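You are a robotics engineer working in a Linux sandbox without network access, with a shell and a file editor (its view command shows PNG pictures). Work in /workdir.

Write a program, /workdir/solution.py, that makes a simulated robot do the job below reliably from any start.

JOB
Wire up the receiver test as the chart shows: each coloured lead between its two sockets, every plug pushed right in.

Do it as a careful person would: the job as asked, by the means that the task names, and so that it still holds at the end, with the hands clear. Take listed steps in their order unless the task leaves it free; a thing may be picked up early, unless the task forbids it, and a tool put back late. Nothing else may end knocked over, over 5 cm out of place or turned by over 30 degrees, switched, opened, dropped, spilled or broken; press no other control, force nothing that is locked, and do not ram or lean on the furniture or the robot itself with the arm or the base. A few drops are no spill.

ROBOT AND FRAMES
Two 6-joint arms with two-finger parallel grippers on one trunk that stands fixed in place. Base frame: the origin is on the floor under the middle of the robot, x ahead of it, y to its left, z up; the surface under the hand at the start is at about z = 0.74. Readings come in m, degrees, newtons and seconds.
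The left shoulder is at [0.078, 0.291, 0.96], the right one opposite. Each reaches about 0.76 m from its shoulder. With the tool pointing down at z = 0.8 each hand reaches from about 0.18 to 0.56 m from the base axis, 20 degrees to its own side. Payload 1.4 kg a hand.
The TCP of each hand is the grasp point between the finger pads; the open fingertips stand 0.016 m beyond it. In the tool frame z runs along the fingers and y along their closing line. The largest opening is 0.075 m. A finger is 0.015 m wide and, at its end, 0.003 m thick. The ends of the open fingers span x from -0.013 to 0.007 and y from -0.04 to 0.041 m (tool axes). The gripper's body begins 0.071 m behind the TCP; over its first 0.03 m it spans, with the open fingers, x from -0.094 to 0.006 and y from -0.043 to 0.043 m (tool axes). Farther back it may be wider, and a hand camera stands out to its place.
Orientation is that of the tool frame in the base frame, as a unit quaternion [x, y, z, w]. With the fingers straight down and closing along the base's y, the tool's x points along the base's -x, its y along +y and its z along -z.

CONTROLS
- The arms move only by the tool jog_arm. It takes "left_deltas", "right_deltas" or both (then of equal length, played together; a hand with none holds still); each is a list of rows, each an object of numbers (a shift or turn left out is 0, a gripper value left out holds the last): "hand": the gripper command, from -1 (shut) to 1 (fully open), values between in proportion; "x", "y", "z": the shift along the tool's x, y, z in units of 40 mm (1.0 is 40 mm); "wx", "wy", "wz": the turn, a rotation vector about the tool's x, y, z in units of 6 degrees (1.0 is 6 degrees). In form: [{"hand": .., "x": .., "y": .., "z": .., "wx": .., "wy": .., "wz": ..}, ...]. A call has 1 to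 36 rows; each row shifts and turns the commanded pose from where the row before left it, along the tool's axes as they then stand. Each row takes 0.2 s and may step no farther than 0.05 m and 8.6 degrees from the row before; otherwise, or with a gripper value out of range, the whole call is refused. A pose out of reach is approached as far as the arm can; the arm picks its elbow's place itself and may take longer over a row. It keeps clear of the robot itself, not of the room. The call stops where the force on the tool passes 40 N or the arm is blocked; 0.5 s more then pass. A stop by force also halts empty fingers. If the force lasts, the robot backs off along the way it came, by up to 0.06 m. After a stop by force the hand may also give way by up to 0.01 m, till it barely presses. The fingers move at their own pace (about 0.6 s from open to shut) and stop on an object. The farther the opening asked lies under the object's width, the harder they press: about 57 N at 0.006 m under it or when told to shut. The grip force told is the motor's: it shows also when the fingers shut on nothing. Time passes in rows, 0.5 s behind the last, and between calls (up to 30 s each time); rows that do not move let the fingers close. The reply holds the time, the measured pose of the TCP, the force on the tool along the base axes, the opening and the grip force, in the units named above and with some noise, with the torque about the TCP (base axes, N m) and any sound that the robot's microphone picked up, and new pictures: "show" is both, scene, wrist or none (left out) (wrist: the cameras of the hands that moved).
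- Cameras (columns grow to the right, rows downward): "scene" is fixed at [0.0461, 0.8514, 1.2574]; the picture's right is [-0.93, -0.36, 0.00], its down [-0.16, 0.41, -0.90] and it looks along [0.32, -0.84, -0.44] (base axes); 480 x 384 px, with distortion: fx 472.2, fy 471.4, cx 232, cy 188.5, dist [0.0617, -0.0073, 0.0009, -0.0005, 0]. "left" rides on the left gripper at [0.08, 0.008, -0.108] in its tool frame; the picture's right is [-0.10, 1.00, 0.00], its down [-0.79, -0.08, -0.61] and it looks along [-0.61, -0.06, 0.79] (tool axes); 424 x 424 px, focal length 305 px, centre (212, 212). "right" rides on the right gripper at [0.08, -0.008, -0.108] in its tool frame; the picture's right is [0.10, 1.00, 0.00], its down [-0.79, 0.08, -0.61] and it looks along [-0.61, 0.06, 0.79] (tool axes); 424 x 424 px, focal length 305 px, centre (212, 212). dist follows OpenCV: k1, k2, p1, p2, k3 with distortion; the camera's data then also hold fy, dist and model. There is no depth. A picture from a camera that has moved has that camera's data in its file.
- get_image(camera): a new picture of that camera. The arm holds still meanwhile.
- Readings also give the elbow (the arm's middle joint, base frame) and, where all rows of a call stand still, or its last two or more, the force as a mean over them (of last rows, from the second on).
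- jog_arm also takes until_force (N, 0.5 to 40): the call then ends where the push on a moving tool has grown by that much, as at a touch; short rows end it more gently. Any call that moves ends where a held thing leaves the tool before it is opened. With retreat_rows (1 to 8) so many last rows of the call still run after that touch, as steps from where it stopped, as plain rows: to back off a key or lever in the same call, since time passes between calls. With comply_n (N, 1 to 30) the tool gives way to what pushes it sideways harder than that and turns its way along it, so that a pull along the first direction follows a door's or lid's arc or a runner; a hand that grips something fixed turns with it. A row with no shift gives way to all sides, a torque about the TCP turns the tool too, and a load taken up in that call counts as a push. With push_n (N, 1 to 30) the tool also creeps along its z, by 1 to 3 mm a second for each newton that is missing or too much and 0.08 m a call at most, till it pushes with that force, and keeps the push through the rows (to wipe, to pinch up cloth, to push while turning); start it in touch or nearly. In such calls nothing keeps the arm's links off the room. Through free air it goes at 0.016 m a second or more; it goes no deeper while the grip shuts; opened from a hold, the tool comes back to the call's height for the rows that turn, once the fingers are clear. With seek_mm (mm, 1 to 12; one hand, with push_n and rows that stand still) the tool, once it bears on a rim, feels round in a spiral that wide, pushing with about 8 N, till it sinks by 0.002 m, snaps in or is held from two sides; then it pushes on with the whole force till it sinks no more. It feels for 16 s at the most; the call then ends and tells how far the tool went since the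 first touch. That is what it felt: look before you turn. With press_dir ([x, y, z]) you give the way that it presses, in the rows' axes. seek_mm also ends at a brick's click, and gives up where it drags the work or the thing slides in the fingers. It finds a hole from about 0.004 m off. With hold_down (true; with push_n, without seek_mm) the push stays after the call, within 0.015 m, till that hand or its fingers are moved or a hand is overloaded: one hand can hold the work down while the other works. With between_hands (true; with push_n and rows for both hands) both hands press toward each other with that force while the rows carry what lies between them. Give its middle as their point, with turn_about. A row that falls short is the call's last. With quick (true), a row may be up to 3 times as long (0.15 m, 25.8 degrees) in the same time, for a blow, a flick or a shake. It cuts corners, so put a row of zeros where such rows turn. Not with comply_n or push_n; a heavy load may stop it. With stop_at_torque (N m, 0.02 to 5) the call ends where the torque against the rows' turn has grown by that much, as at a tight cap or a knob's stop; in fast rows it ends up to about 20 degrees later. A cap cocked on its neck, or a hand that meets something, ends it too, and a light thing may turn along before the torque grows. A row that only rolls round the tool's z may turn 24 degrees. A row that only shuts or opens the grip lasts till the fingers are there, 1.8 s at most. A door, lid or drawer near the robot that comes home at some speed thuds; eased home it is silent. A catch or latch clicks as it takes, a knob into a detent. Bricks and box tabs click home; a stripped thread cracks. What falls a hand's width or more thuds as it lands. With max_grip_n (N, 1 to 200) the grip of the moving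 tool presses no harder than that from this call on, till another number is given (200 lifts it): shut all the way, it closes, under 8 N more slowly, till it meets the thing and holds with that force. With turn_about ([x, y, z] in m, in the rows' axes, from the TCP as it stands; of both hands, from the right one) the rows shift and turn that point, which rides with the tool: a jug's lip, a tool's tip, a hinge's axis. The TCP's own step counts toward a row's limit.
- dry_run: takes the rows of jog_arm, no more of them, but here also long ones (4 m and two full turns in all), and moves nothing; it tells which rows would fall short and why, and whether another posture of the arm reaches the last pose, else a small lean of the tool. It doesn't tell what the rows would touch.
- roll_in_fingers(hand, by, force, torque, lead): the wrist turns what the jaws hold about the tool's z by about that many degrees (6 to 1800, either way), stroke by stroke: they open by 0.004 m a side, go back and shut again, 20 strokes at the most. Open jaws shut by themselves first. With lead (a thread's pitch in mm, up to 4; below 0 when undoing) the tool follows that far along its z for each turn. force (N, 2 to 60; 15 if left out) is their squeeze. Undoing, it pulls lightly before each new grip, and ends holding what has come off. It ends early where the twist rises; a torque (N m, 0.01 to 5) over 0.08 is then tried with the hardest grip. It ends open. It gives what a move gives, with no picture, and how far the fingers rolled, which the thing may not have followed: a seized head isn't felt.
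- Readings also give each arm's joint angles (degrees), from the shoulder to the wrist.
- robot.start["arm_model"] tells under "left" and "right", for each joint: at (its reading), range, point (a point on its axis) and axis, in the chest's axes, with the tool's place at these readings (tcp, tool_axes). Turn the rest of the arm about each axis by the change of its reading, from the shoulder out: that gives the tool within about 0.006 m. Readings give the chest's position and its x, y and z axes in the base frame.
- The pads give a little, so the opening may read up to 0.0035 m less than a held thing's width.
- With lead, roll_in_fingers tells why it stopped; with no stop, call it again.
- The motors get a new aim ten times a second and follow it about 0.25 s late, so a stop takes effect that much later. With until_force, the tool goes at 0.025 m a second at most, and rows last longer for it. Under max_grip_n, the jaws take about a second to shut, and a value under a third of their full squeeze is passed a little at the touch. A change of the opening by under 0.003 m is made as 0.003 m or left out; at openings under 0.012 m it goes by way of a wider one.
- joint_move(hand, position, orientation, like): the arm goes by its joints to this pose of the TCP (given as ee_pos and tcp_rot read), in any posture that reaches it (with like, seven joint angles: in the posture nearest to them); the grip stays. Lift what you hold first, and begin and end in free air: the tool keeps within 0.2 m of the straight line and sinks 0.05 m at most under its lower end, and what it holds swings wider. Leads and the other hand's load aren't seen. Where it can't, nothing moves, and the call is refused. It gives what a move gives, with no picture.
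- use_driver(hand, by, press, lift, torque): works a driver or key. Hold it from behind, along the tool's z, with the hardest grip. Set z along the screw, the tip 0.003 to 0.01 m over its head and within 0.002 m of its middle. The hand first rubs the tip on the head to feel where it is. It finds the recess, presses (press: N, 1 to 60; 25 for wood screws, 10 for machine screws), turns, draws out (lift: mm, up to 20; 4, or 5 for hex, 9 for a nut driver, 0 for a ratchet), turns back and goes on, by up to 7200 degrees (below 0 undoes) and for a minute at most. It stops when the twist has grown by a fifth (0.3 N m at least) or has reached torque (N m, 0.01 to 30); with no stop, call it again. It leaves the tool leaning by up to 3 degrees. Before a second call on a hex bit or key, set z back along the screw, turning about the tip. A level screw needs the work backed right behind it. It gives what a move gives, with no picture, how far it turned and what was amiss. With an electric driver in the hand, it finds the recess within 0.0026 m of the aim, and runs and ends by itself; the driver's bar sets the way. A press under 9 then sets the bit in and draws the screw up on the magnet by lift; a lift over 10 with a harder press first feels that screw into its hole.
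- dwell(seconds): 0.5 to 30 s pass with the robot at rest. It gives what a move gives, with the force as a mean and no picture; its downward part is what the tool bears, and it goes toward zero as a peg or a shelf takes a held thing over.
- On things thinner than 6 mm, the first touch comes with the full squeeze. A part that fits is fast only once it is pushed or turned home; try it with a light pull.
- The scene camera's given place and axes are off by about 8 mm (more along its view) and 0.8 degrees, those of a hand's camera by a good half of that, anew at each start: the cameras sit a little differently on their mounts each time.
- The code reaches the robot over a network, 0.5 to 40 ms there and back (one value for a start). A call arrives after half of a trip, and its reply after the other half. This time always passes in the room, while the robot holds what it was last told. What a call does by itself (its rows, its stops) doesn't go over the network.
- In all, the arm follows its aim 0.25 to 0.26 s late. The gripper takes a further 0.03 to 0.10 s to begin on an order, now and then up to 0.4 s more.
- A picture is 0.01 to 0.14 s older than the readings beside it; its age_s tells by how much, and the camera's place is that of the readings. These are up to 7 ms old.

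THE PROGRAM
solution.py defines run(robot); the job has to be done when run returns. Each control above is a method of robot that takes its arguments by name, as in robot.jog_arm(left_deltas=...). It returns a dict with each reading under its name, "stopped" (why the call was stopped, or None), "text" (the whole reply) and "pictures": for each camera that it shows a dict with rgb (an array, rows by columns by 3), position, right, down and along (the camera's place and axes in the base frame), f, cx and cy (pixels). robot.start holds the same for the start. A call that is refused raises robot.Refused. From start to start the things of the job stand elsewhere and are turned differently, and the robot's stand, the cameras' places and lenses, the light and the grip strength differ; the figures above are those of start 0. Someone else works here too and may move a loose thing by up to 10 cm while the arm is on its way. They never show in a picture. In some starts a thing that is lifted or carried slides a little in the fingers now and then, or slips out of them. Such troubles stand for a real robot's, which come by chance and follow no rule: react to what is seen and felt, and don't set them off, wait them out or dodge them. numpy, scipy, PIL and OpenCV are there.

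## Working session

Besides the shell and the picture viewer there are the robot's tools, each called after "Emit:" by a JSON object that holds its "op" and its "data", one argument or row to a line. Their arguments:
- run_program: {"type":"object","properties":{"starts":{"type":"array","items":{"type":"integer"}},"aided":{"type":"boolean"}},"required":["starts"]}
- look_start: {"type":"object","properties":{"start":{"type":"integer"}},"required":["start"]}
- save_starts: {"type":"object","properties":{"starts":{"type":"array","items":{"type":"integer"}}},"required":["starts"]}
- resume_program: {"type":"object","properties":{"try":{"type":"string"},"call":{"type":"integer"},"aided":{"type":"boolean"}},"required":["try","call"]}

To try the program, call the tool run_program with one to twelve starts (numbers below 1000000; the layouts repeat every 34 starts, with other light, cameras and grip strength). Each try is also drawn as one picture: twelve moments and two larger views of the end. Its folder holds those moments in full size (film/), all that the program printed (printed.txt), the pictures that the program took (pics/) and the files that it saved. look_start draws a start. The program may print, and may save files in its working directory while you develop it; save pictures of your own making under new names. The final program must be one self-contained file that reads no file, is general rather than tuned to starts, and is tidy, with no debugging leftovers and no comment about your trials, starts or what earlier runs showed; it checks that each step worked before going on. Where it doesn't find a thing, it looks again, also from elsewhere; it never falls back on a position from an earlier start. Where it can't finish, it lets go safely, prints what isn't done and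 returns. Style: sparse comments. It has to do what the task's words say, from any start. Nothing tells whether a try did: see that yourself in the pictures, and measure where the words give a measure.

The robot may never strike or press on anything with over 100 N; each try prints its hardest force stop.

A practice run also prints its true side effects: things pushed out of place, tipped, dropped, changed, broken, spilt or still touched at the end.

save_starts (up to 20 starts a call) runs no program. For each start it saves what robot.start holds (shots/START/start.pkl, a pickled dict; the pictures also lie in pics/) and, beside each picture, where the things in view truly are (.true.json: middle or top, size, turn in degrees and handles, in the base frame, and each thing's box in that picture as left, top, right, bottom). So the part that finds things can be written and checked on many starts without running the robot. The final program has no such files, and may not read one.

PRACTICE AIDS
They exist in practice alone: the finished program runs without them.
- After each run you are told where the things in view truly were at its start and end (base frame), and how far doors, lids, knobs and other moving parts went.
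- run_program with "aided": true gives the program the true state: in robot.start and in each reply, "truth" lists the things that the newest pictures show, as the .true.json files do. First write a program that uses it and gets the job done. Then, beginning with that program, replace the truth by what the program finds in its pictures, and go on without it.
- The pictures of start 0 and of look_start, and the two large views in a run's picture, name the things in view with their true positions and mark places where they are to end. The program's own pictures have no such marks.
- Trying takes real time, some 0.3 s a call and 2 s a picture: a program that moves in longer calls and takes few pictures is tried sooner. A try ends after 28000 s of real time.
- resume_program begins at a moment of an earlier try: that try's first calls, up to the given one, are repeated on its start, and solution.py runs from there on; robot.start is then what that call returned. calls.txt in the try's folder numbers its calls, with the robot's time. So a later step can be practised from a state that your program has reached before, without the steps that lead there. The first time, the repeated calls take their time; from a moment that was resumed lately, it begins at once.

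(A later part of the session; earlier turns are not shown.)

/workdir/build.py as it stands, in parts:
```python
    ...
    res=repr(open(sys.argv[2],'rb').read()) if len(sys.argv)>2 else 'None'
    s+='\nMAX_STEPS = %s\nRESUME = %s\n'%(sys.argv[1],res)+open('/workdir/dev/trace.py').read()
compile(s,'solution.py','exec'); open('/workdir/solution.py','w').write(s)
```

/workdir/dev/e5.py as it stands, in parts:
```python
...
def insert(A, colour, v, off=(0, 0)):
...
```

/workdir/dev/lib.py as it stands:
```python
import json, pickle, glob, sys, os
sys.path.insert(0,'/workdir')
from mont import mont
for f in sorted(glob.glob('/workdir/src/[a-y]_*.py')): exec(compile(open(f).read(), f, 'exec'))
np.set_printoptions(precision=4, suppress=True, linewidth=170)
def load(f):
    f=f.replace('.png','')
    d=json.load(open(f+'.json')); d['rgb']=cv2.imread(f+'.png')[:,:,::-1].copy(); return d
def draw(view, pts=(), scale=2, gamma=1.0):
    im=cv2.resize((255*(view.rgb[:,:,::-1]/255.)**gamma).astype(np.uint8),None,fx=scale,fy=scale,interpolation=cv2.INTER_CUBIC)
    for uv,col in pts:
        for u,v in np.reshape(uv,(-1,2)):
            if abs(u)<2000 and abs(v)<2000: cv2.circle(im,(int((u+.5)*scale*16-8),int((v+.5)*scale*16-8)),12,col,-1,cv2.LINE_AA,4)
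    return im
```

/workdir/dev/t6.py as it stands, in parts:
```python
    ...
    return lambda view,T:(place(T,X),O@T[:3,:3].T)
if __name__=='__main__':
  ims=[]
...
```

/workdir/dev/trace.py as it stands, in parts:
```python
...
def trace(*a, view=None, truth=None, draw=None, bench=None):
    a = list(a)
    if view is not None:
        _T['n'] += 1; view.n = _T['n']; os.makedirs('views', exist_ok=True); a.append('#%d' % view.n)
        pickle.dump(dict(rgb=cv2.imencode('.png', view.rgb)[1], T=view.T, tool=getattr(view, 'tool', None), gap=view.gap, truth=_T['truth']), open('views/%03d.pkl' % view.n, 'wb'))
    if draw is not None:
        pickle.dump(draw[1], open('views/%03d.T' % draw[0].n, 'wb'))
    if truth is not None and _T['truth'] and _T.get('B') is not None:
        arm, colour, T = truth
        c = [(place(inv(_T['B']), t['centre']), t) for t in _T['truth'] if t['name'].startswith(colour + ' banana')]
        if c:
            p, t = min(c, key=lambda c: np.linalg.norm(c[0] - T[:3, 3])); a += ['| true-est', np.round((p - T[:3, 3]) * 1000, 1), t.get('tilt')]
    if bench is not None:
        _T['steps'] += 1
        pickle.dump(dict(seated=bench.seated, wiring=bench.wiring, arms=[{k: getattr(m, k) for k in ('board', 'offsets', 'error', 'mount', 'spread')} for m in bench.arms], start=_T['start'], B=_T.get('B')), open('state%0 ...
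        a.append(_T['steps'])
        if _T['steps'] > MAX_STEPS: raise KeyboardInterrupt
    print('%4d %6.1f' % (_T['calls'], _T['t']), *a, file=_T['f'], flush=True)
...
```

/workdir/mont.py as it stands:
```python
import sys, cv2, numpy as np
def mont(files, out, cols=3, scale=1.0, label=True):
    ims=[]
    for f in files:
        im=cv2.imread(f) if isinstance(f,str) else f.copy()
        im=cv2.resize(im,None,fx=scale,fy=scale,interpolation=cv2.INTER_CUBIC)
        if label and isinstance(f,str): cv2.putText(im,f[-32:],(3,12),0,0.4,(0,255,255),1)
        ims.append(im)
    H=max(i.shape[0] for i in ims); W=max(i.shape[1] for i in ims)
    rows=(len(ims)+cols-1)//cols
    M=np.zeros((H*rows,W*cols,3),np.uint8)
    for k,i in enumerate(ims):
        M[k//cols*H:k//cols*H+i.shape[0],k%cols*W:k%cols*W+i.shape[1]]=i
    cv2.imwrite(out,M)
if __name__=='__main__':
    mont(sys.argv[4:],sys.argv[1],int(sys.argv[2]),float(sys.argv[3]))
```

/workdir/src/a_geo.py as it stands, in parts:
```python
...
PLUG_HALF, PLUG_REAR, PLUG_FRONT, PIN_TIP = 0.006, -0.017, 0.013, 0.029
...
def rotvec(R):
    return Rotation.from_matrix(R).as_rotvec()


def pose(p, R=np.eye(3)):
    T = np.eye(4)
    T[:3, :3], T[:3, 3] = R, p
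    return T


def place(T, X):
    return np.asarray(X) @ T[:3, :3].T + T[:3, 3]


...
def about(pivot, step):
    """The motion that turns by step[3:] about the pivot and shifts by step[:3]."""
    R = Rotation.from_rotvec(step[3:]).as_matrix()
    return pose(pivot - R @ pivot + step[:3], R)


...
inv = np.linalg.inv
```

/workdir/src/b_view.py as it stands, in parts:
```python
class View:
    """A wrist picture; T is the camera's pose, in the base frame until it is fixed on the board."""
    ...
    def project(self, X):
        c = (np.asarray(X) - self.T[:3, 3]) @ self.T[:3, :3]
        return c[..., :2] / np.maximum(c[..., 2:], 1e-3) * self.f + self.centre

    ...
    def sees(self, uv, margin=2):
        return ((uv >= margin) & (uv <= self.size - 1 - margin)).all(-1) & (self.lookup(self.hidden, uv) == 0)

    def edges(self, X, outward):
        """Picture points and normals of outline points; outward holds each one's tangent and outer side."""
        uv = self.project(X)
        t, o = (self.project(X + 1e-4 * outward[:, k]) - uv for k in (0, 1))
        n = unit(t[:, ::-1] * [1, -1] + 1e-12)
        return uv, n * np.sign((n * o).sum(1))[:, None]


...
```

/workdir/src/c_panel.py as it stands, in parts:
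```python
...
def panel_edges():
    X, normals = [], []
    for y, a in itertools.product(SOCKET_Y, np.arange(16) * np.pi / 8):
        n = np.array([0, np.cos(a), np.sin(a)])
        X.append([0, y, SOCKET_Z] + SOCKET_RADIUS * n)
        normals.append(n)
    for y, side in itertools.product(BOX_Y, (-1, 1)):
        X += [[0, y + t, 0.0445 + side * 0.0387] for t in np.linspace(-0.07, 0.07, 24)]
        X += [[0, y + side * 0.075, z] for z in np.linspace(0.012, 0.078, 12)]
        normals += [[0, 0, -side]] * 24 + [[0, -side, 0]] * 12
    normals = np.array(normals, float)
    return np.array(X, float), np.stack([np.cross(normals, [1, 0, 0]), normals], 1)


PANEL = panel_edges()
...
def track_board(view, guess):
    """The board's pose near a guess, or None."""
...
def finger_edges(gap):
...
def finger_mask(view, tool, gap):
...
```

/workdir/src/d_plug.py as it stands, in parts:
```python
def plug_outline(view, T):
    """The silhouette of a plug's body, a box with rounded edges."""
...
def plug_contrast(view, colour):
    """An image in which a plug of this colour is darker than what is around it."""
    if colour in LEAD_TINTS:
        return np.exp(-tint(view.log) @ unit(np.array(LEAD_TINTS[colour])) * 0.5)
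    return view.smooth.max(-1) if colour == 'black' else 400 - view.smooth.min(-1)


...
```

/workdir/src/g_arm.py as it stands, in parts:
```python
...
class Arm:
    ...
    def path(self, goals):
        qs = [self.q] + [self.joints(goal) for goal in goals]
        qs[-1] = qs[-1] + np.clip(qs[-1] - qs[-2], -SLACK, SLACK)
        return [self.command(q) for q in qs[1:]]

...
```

View /workdir/runs/018_start8/film.png

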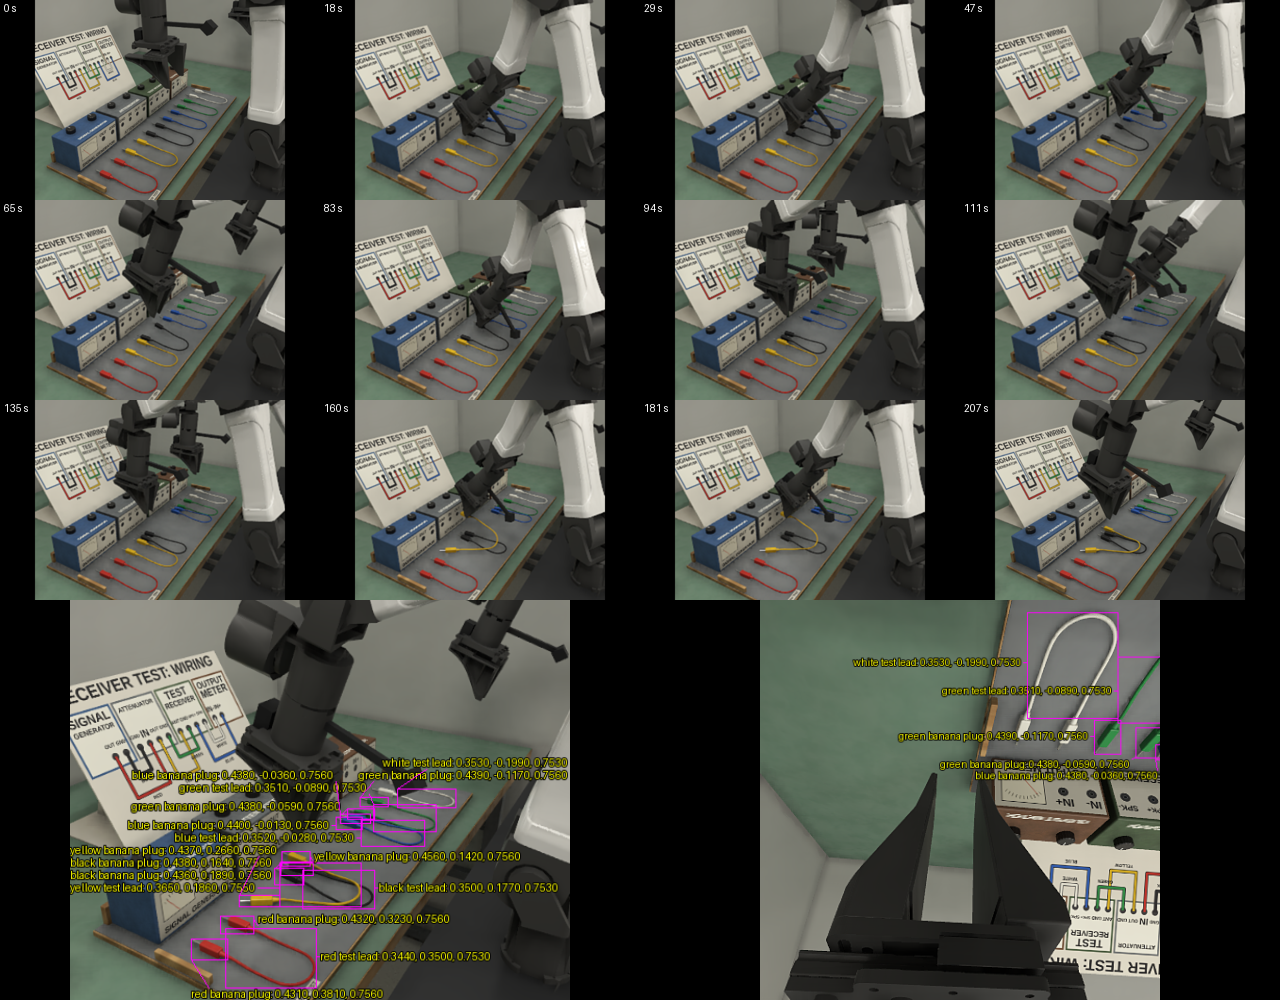

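```bash
cd /workdir; cat > dev/show.py <<'E'
# python3 dev/show.py run out cols scale n n n ... [crop=u0,v0,u1,v1] [g=gamma]
import sys; sys.path.insert(0,'/workdir/dev')
from lib import *
def getview(run,n):
    d=pickle.load(open('%s/views/%03d.pkl'%(run,n),'rb'))
    rgb=cv2.imdecode(d['rgb'],1)
    f=glob.glob(run+'/pics/*_left.json')+glob.glob(run+'/pics/*_right.json')
    j=json.load(open(f[0]))
    v=View(dict(rgb=rgb,f=d.get('f',j['f']),cx=j['cx'],cy=j['cy'],position=d['T'][:3,3],right=d['T'][:3,0],down=d['T'][:3,1],along=d['T'][:3,2]))
    v.tool,v.gap,v.truth=d['tool'],d['gap'],d['truth']
    if v.tool is not None: v.hidden=finger_mask(v,v.tool,v.gap)
    p='%s/views/%03d.T'%(run,n)
    v.plug=pickle.load(open(p,'rb')) if os.path.exists(p) else None
    return v
if __name__=='__main__':
    run=glob.glob('/workdir/runs/'+sys.argv[1])[0]; out=sys.argv[2]; cols=int(sys.argv[3]); sc=float(sys.argv[4])
    kw=dict(a.split('=') for a in sys.argv[5:] if '=' in a); ims=[]
    for n in [int(a) for a in sys.argv[5:] if '=' not in a]:
        v=getview(run,n); pts=[]
        if v.tool is not None and 'bare' not in kw:
            pts=[(v.project(PANEL[0]),(0,255,0)),(v.project(place(v.tool,finger_edges(v.gap)[0])),(255,255,0))]
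        if v.plug is not None and 'bare' not in kw:
            pts+=[(v.project(plug_outline(v,v.plug)[0]),(255,0,255)),(v.project(place(v.plug,[[PIN_TIP,0,0]])),(0,0,255))]
        im=draw(v,pts,sc,float(kw.get('g',0.7)))
        if 'crop' in kw:
            u0,v0,u1,v1=[int(int(c)*sc) for c in kw['crop'].split(',')]; im=im[v0:v1,u0:u1]
        im=im[::-1,::-1].copy(); cv2.putText(im,str(n),(4,16),0,.55,(0,255,255),2); ims.append(im)
    while len(ims)%cols: ims.append(np.zeros_like(ims[0]))
    cv2.imwrite('/workdir/v/'+out,np.vstack([np.hstack(ims[i:i+cols]) for i in range(0,len(ims),cols)]))
E
sed -n '/STEP 9/,/^ 146/p' runs/018_start8/log.txt | cut -c1-200; sed -i 's/pickle.dump(dict(rgb=cv2/pickle.dump(dict(f=view.f, rgb=cv2/' dev/trace.py
```

```text
 132  137.4 STEP 9
 133  137.4 dry left [-83. 135.  17.] every row is in reach
 134  137.4 dry left [-25.  64.  64.] every row is in reach
 134  137.4 SEAT yellow [-63. 136.] 4 left
 135  139.3 move left [-80. 135.  69.] off [-0.1  4.2  1.7] None
 135  139.3 look left True [-2.3 -0.2  8.4] [-0.   1.6  0.6] #47
 135  139.3 plug [-63.1 136.    7.1] [0.  0.1 1.7] 38 60 | true-est [ 0.2 -0.  -0.1] 90
 136  140.3 move left [-80. 135.  37.] off [-0.6  1.6  1.5] None
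 136  140.3 look left True [-2.   0.1  2. ] [-0.   1.6  0.2] #48
 136  140.3 plug [-63.2 136.    7.2] [0.1 0.2 1.3] 37 60 | true-est [ 0.4 -0.  -0.2] 90
 137  141.3 move left [-80. 136.  19.] off [-1.3  0.6  3.5] None
 138  142.0   settle [-0.6  0.9  3.1]
 139  142.7   settle [-0.7  0.7  2.9]
 140  143.4   settle [-0.3  1.8  2.3]
 141  144.1   settle [-0.9  0.1  1.9]
 142  145.0 look left True [-2.9 -1.4  3.2] [ 0.2  1.1 -0.2] #49
 142  145.0 gripped 0.0112 [-2.3 -2.8  5.2] | true-est [ 0.3 -0.1  1.8] 92
 143  147.4 move left [-66.  64.  69.] off [  0.    1.9 -11.1] None
 143  147.4 look left True [ 3.1 -0.6 -5.4] [-0.5 -1.1 -0.1] #50
 143  147.4 held [-1.2  0.  -0.5] [0.  1.5 0. ] | true-est [-1.  -0.5  5. ] 91
 144  149.8 look left True [-2.6 -2.7 -2.8] [-0.1 -0.1 -0.3] #51
 144  149.8 tip [  0.2  -2.1 -13.2] aim [0. 0.] target [0. 0.] | true-est [-1.2 -0.7  6. ] 92
 145  152.3 look left True [-2.2 -2.8 -3. ] [-0.1 -0.6 -0.3] #52
 145  152.3 tip [ 0.7  0.1 -1.9] aim [ 1.7 11. ] target [0. 0.] | true-est [-2.7 -0.6  7. ] 92
 146  154.9 look left True [-1.7 -2.7 -3.2] [ 0.  -0.7 -0.3] #53
```

```bash
cd /workdir; python3 dev/show.py 018_start8 a.png 3 2.2 48 49 50 51 53 55 crop=90,90,330,320
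```

```text
(no output)
```

View /workdir/v/a.png

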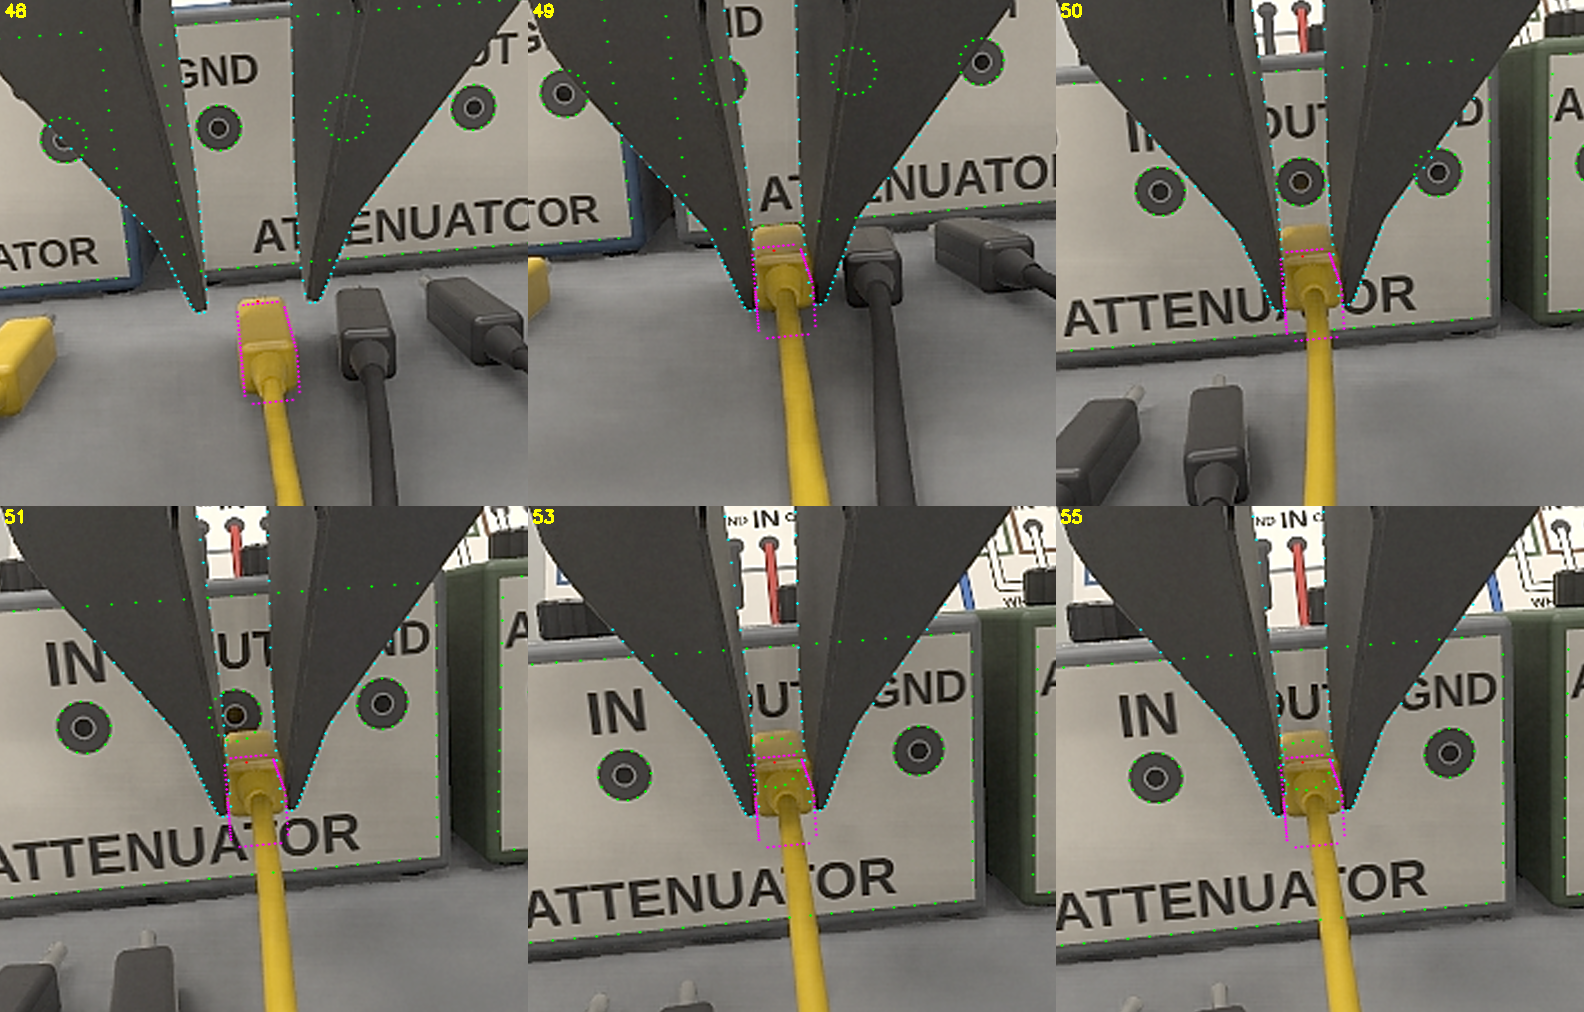

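```bash
cd /workdir
grep -l dist shots/*/pics/*_left.json shots/*/pics/*_right.json | wc -l; cat runs/018_start8/pics/$(ls runs/018_start8/pics | grep left.json | head -3 | tail -1) | head -c 600; echo; python3 dev/show.py 018_start8 a.png 3 1.25 47 48 49 50 51 46; python3 dev/show.py 018_start8 b.png 2 6 48 49 crop=40,200,170,310 bare=1
```

```text
0
{"position": [0.2963, 0.2335, 1.012], "right": [0.1316, 0.9892, 0.0649], "down": [0.7315, -0.141, 0.6671], "along": [0.669, -0.0402, -0.7422], "f": 305.0, "cx": 212.0, "cy": 212.0, "age_s": 0.027}
```

View /workdir/v/a.png

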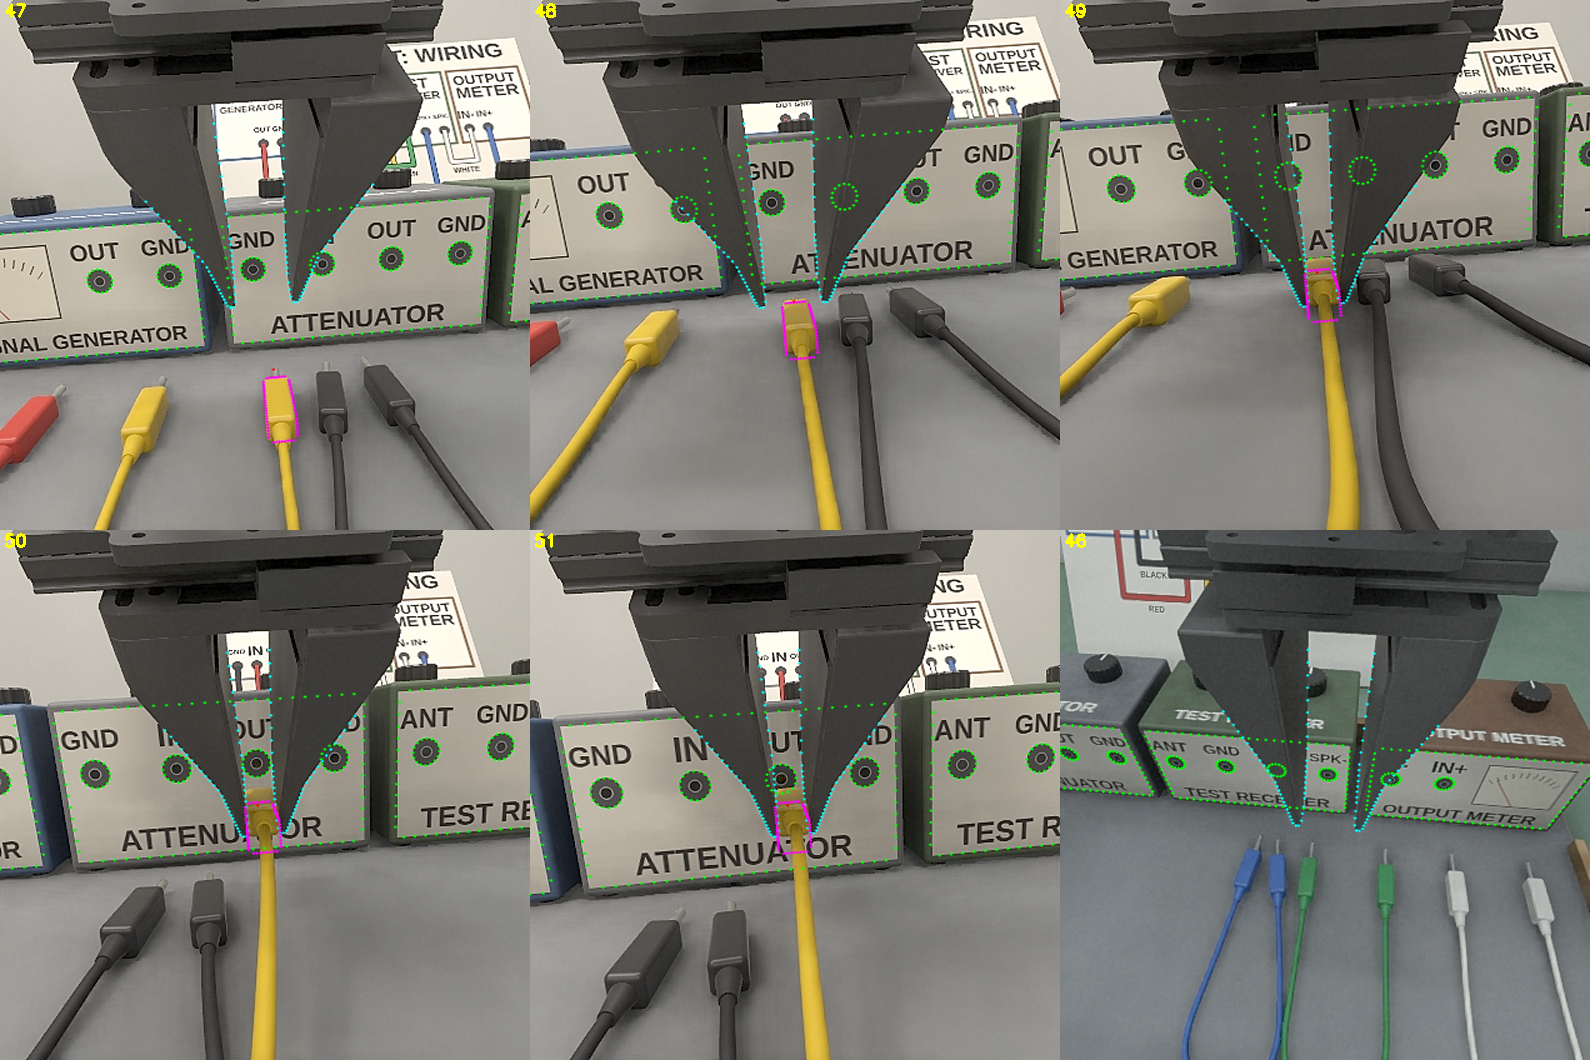

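```bash
cd /workdir; cat > dev/cal.py <<'E'
import sys; sys.path.insert(0,'/workdir/dev')
from show import *
from scipy.optimize import least_squares
from scipy.sparse import lil_matrix
run='/workdir/runs/018_start8'
B=pickle.load(open(run+'/state01.pkl','rb'))['B']
V0=dict(red=(.304,.246),yellow=(.194,.136),green=(-.136,-.194))
def corr(view,image,X,outward,reach,floor):
    uv,n=view.edges(X,outward); seen=view.sees(uv,reach+1); idx=np.where(seen)[0]; uv,n=uv[seen],n[seen]
    off=np.arange(-reach-.5,reach+.51,.125); at=uv[:,None]+n[:,None]*off[:,None]
    if not len(idx): return idx,uv,n
    pr=map_coordinates(image,[at[...,1],at[...,0]],order=3,mode='nearest',prefilter=False)
    rise=8*np.gradient(pr,axis=1)/pr.mean(1,keepdims=True); pk=rise.argmax(1); g=(pk>0)&(pk<len(off)-1)&(rise.max(1)>floor)
    return idx[g],(uv+n*off[pk][:,None])[g],n[g]
X0,O0=PANEL
grp=np.where(np.arange(len(X0))<192,0,np.where(np.abs(O0[:,1,1])>.5,3,np.where(X0[:,2]>.05,1,2)))
def panel(g):
    X=X0.copy(); s=grp==0
    X[s]+=O0[s,1]*g[0]; X[~s,0]+=g[1]; X[grp==1,2]+=g[2]; X[grp==2,2]+=g[3]; X[grp==3]-=O0[grp==3,1]*g[4]
    return X
plugs=[(c,y) for c in V0 for y in V0[c]]
def plugT(g,k): return pose([-.063+g[5],plugs[k][1],.007+g[6]])
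ns=[1,2,3,4,5,6,7,8,9,10,11,12,13,14,35,36,37,38,39,40,41,42,43,44,45,46,47,48,49]
views=[]
for n in ns[2:]:
    v=getview(run,n); v.n=n; views.append(v)
g=np.zeros(7)
# initial: correct pitch about the panel with plugs
for v in views:
    best=[]
    for a in np.arange(-4,4.1,.25):
        w=copy.copy(v); w.T=about(np.array([0,v.T[1,3],.045]),np.r_[0,0,0,0,np.radians(a),0])@v.T; c=0
        for k,(col,y) in enumerate(plugs):
            if n>=49 and y==.136: continue
            X,o=plug_outline(w,plugT(g,k)); i,t,nn=corr(w,plug_contrast(w,col),X,o,1.5,.03); c+=(np.abs(((t-w.project(X[i]))*nn).sum(1))<.8).sum()
        best.append((c,-abs(a),a,w.T))
    b=max(best,key=lambda b:b[:2]); v.T0=v.T; v.T=b[3]; print(v.n,np.round(v.T[:3,3]*1000),b[0],b[2])
dil=np.zeros(len(views))
for reach in (2.5,1.5,1.5):
    C=[]
    for v in views:
        i,t,nn=corr(v,v.smooth.min(-1),panel(g),O0,reach,.05); P=[]
        for k,(col,y) in enumerate(plugs):
            if v.n>=49 and y==.136: continue
            X,o=plug_outline(v,plugT(g,k)); j,tt,n2=corr(v,plug_contrast(v,col),X,o,reach,.03)
            if len(j)>12: P.append((k,place(inv(plugT(g,k)),X[j]),tt,n2))
        C.append((i,t,nn,P))
    def res(p,split=False):
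        G=g+p[:7]*1e-3; XP=panel(G); out=[]
        for m,(v,(i,t,nn,P)) in enumerate(zip(views,C)):
            q=p[7+8*m:15+8*m]; w=copy.copy(v); w.T=about(v.T[:3,3],np.r_[q[:3]*1e-3,q[3:6]*.005])@v.T
            r=[((t-w.project(XP[i]))*nn).sum(1)-q[6]]
            r+=[((tt-w.project(place(plugT(G,k),L)))*n2).sum(1)-q[7] for k,L,tt,n2 in P]
            out.append(np.concatenate(r+[q[6:]*.5]))
        return out if split else np.concatenate(out)
    p=np.zeros(7+8*len(views)); parts=res(p,True); S=lil_matrix((sum(map(len,parts)),len(p))); a=0
    for m,r in enumerate(parts): S[a:a+len(r),:7]=1; S[a:a+len(r),7+8*m:15+8*m]=1; a+=len(r)
    s=least_squares(res,p,jac_sparsity=S,loss='cauchy',f_scale=.4,max_nfev=40,x_scale='jac'); p=s.x
    g=g+p[:7]*1e-3
    for m,v in enumerate(views): q=p[7+8*m:15+8*m]; v.T=about(v.T[:3,3],np.r_[q[:3]*1e-3,q[3:6]*.005])@v.T; v.dil=q[6:]
    print('radius, plate x, top z, bottom z, half width, plug x, plug z:',np.round(g*1000,2),'mad',np.median(np.abs(s.fun)))
for v,c in zip(views,C): print(v.n,len(c[3]),np.round((v.T-v.T0)[:3,3]*1000,1),np.round(np.degrees(rotvec(v.T[:3,:3]@v.T0[:3,:3].T)),2),np.round(v.dil,2))
pickle.dump({v.n:v.T for v in views},open('/workdir/dev/cal.pkl','wb'))
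E
time python3 dev/cal.py
```

```text
3 [-193.  157.  265.] 135 -0.25
4 [-200. -160.  260.] 105 -0.25
5 [-203.   89.  101.] 17 -2.0
6 [-206.   89.   61.] 6 -4.0
7 [-206.   88.   57.] 0 0.0
8 [-202.  116.   60.] 27 -3.75
9 [-194.  164.  247.] 147 0.0
10 [-205. -164.  260.] 110 -2.25
11 [-208.   94.  101.] 21 -2.25
12 [-207.   92.   59.] 4 -4.0
13 [-207.   90.   58.] 0 0.0
14 [-205.  118.   61.] 27 -3.75
35 [-210.  -99.  106.] 58 -0.75
36 [-210.  -96.   66.] 38 -2.5
37 [-210.  -91.   42.] 18 -4.0
38 [-212. -122.   56.] 51 -4.0
39 [-186.  169.  251.] 137 -0.75
40 [-205. -164.  242.] 103 -2.0
41 [-203.  -57.  104.] 19 -2.5
42 [-202.  -49.   74.] 0 0.0
43 [-204.  -50.   59.] 0 0.0
44 [-203.  -85.   58.] 38 -3.75
45 [-199.  170.  249.] 131 -1.0
46 [-198. -160.  267.] 107 -0.5
47 [-213.  139.  107.] 45 -2.5
48 [-211.  139.   67.] 33 -2.75
49 [-211.  137.   44.] 17 -4.0
radius, plate x, top z, bottom z, half width, plug x, plug z: [-0.06 -0.   -0.07  0.83  0.17 -0.43  0.26] mad 0.17168681625684262
radius, plate x, top z, bottom z, half width, plug x, plug z: [-0.04 -0.02 -0.08  0.86  0.15 -0.51  0.28] mad 0.16579689605879383
radius, plate x, top z, bottom z, half width, plug x, plug z: [-0.03 -0.01 -0.1   0.87  0.14 -0.52  0.26] mad 0.1536689986243505
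3 4 [-1.3 -0.3 -0.8] [ 0.01 -0.31  0.06] [-0.06  0.13]
4 2 [-1.2  0.  -0.9] [-0.02 -0.31 -0.  ] [-0.11 -0.14]
5 2 [-1.8  0.1 -6.9] [ 0.01 -1.97 -0.02] [ 0.09 -0.39]
6 1 [ -1.1   0.4 -13.8] [ 0.01 -3.85 -0.09] [ 0.13 -0.42]
7 0 [0.6 0.1 0. ] [-0.01 -0.1  -0.04] [-0.18  0.  ]
8 2 [ -0.9   0.3 -13.1] [-0.01 -3.74 -0.05] [ 0.09 -0.61]
9 4 [-0.4 -0.3 -0.4] [ 0.01 -0.13  0.05] [-0.1  0.1]
10 2 [-7.3  0.1 -5.8] [-0.03 -1.82 -0.01] [ 0.13 -0.18]
11 2 [-2.1  0.2 -7.8] [ 0.02 -2.17 -0.05] [ 0.09 -0.35]
12 1 [ -0.9   0.6 -13.9] [-0.02 -3.85 -0.12] [ 0.13 -0.5 ]
13 0 [ 0.6  0.1 -0. ] [-0.03 -0.09 -0.04] [-0.19  0.  ]
14 2 [ -0.9   0.  -13.6] [-0.01 -3.8  -0.01] [ 0.09 -0.57]
35 2 [-0.6  0.1 -3. ] [ 0.   -0.85 -0.03] [-0.1 -0.5]
36 2 [-0.6  0.1 -9.4] [ 0.01 -2.58 -0.01] [ 0.01 -0.71]
37 1 [  0.1   0.3 -15.1] [ 0.   -4.16 -0.06] [ 0.02 -0.65]
38 2 [ -0.8  -0.1 -14.8] [ 0.01 -4.02  0.03] [ 0.04 -0.88]
39 4 [-2.7 -0.1 -2.1] [ 0.02 -0.73  0.02] [0.03 0.18]
40 2 [-6.4 -0.1 -5.7] [-0.04 -1.76  0.01] [ 0.1  -0.24]
41 1 [-2.5 -0.1 -8.6] [-0.01 -2.46  0.02] [0.13 0.12]
42 0 [ 0.6 -0.1 -0.1] [ 0.02 -0.09  0.03] [-0.13  0.  ]
43 0 [ 0.8 -0.2 -0. ] [ 0.05 -0.09  0.07] [-0.17  0.  ]
44 2 [ -0.8   0.3 -13.7] [-0.   -3.87 -0.08] [ 0.09 -0.73]
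45 4 [-3.5 -0.2 -3.2] [ 0.03 -0.98  0.02] [0.03 0.07]
46 2 [-2.1 -0.2 -1.6] [-0.01 -0.53  0.02] [-0.09 -0.15]
47 3 [-2.4  0.  -8.5] [ 0.05 -2.33 -0.01] [ 0.11 -0.18]
48 3 [ -0.7  -0.1 -10.5] [-0.03 -2.85 -0.  ] [ 0.07 -0.63]
49 1 [  0.1  -0.6 -15.2] [-0.04 -4.16  0.13] [ 0.1  -0.22]
real	0m22.050s
user	0m16.872s
sys	0m5.127s
```

```bash
cd /workdir; python3 - <<'E'
s=open('src/c_panel.py').read()
s=s.replace("0.0445 + side * 0.0387","0.0449 + side * 0.0382").replace("side * 0.075, z]","side * 0.0751, z]")
open('src/c_panel.py','w').write(s)
E
cat > dev/t20.py <<'E'
import sys; sys.path.insert(0,'/workdir/dev')
from show import *
run='/workdir/runs/018_start8'; C=pickle.load(open('/workdir/dev/cal.pkl','rb'))
for n,T in C.items():
    if n in (7,13,42,43): continue
    v=getview(run,n); out=[]
    for a in (-2,2):
        v.T=about(np.array([0,T[1,3],.045]),np.r_[0,0,0,0,np.radians(a),0])@T
        b=track_board(v,np.eye(4)); E=inv(b)@v.T
        out+=[np.round((E-T)[:3,3]*1000,1),np.round(np.degrees(rotvec(E[:3,:3]@T[:3,:3].T)),2)]
    print(n,np.round(T[2,3]*1000),*out)
E
python3 dev/t20.py; python3 dev/show.py 018_start8 b.png 2 7 48 49 crop=20,170,130,260 bare=1
```

```text
3 265.0 [-1.7 -0.1 -1.3] [ 0.06 -0.44 -0.01] [-1.3 -0.1 -1. ] [ 0.05 -0.33 -0.01]
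4 260.0 [-1.7  0.3 -1.5] [-0.03 -0.45 -0.03] [-1.3  0.4 -1.1] [-0.04 -0.34 -0.04]
5 101.0 [-0.3 -0.2 -1. ] [-0.01 -0.27  0.04] [ 0.  -0.1  0.1] [-0.    0.03  0.03]
6 61.0 [-0.1 -0.3 -0.7] [-0.   -0.18  0.06] [ 0.1 -0.2  2.4] [-0.02  0.67  0.04]
8 60.0 [-0.2  0.1 -2.6] [-0.   -0.72 -0.02] [-0.   0.  -0.1] [-0.   -0.02 -0.01]
9 247.0 [-2.7  0.1 -2.3] [ 0.03 -0.74 -0.02] [-2.3  0.2 -2. ] [ 0.02 -0.63 -0.03]
10 262.0 [4.4 0.1 3.5] [-0.02  1.07 -0.01] [4.7 0.1 3.8] [-0.02  1.16 -0.02]
11 102.0 [-0.2 -0.3 -0.4] [-0.01 -0.1   0.07] [ 0.2 -0.3  0.9] [-0.01  0.25  0.06]
12 59.0 [-0.1 -0.2 -0.5] [-0.01 -0.13  0.04] [ 0.2 -0.3  2.8] [-0.01  0.78  0.05]
14 61.0 [-0.2  0.2 -2.9] [ 0.01 -0.81 -0.04] [-0.1  0.2 -0.2] [ 0.01 -0.07 -0.04]
35 106.0 [-1.3 -0.1 -4.6] [-0.01 -1.25  0.01] [-1.  -0.2 -3.4] [-0.   -0.93  0.03]
36 66.0 [-0.3 -0.3 -4.4] [-0.01 -1.18  0.06] [-0.1 -0.3 -1. ] [-0.   -0.27  0.07]
37 42.0 [ 0.2 -0.3 -4.6] [-0.01 -1.25  0.06] [ 0.1 -0.5  0.2] [-0.01  0.05  0.1 ]
38 56.0 [-0.1  0.  -3.8] [-0.01 -1.01 -0.  ] [-0.   0.   0.2] [-0.    0.06 -0.01]
39 251.0 [0.3 0.2 0.2] [-0.02  0.06 -0.02] [0.7 0.2 0.4] [-0.03  0.16 -0.03]
40 243.0 [2.8 0.4 2.7] [-0.01  0.78 -0.04] [3.3 0.3 3.1] [-0.01  0.91 -0.04]
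41 104.0 [0.3 0.  1.2] [ 0.01  0.34 -0.01] [0.8 0.  2.4] [ 0.02  0.69 -0.01]
44 58.0 [-0.2 -0.4 -3.9] [-0.01 -1.1   0.08] [-0.1 -0.3 -1.3] [-0.02 -0.36  0.07]
45 249.0 [0.3 0.2 0.3] [-0.02  0.08 -0.02] [0.7 0.2 0.7] [-0.02  0.2  -0.01]
46 267.0 [-0.8  0.5 -0.6] [-0.05 -0.2  -0.05] [-0.3  0.4 -0.3] [-0.04 -0.09 -0.04]
47 107.0 [-0.  -0.1  0.2] [-0.04  0.05  0.04] [ 0.5 -0.   1.7] [-0.02  0.46  0.01]
48 67.0 [-0.5  0.1 -3.5] [ 0.02 -0.93  0.01] [-0.2  0.2 -0.5] [ 0.03 -0.13 -0.04]
49 43.0 [ 0.2  1.  -4.1] [ 0.02 -1.1  -0.21] [-0.   0.7  1.7] [ 0.03  0.46 -0.15]
```

View /workdir/v/b.png

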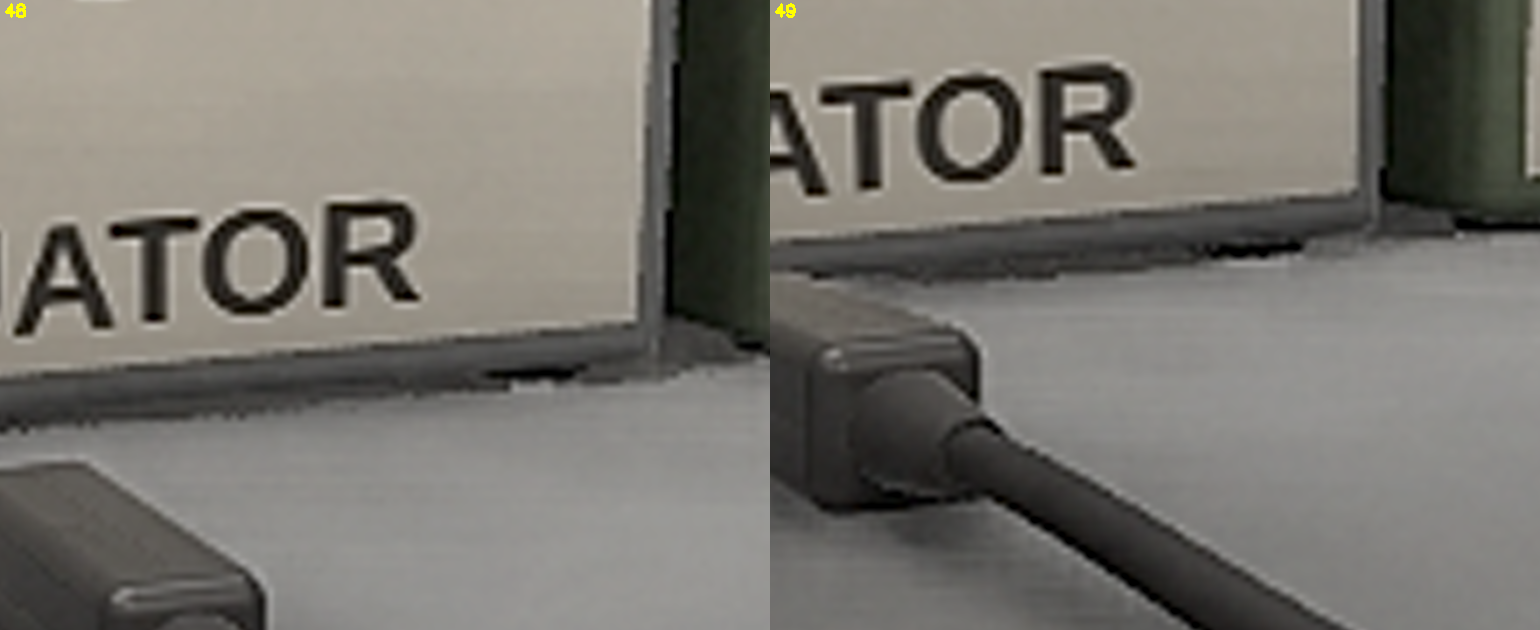

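```bash
cd /workdir; python3 - <<'E'
s=open('dev/cal.py').read()
s=s.replace("g=np.zeros(7)","g=np.zeros(10)\ndef sc(G,L): return L*[1+G[7]/.015,1+G[8]/.006,1+G[9]/.006]")
s=s.replace("place(plugT(G,k),L)","place(plugT(G,k),sc(G,L))").replace("p[:7]","p[:10]").replace("7+8*m","10+8*m").replace("15+8*m","18+8*m").replace("np.zeros(7+8","np.zeros(10+8").replace(",:7]=1",",:10]=1")
s=s.replace("r+[q[6:]*.5]","r+[q[6:]*[.5,0]]").replace("-q[7] for","-q[6] for").replace("'radius,","'(last: half length, half y, half z) radius,").replace("open('/workdir/dev/cal.pkl','wb')","open('/tmp/cal.pkl','wb')")
s=s.replace("for v,c in zip(views,C): print","for v,c in []: print").replace("; print(v.n,np.round(v.T[:3,3]*1000),b[0],b[2])","")
open('dev/cal2.py','w').write(s)
E
python3 dev/cal2.py
```

```text
(last: half length, half y, half z) radius, plate x, top z, bottom z, half width, plug x, plug z: [-0.   -0.02  0.01  0.    0.02 -0.56  0.21  0.41 -0.29 -0.28] mad 0.17228293446260262
(last: half length, half y, half z) radius, plate x, top z, bottom z, half width, plug x, plug z: [-0.02 -0.02  0.04 -0.01  0.04 -0.61  0.21  0.42 -0.31 -0.27] mad 0.16673664543309832
(last: half length, half y, half z) radius, plate x, top z, bottom z, half width, plug x, plug z: [-0.03 -0.02  0.04 -0.02  0.05 -0.6   0.17  0.42 -0.32 -0.27] mad 0.1608230613335973
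```

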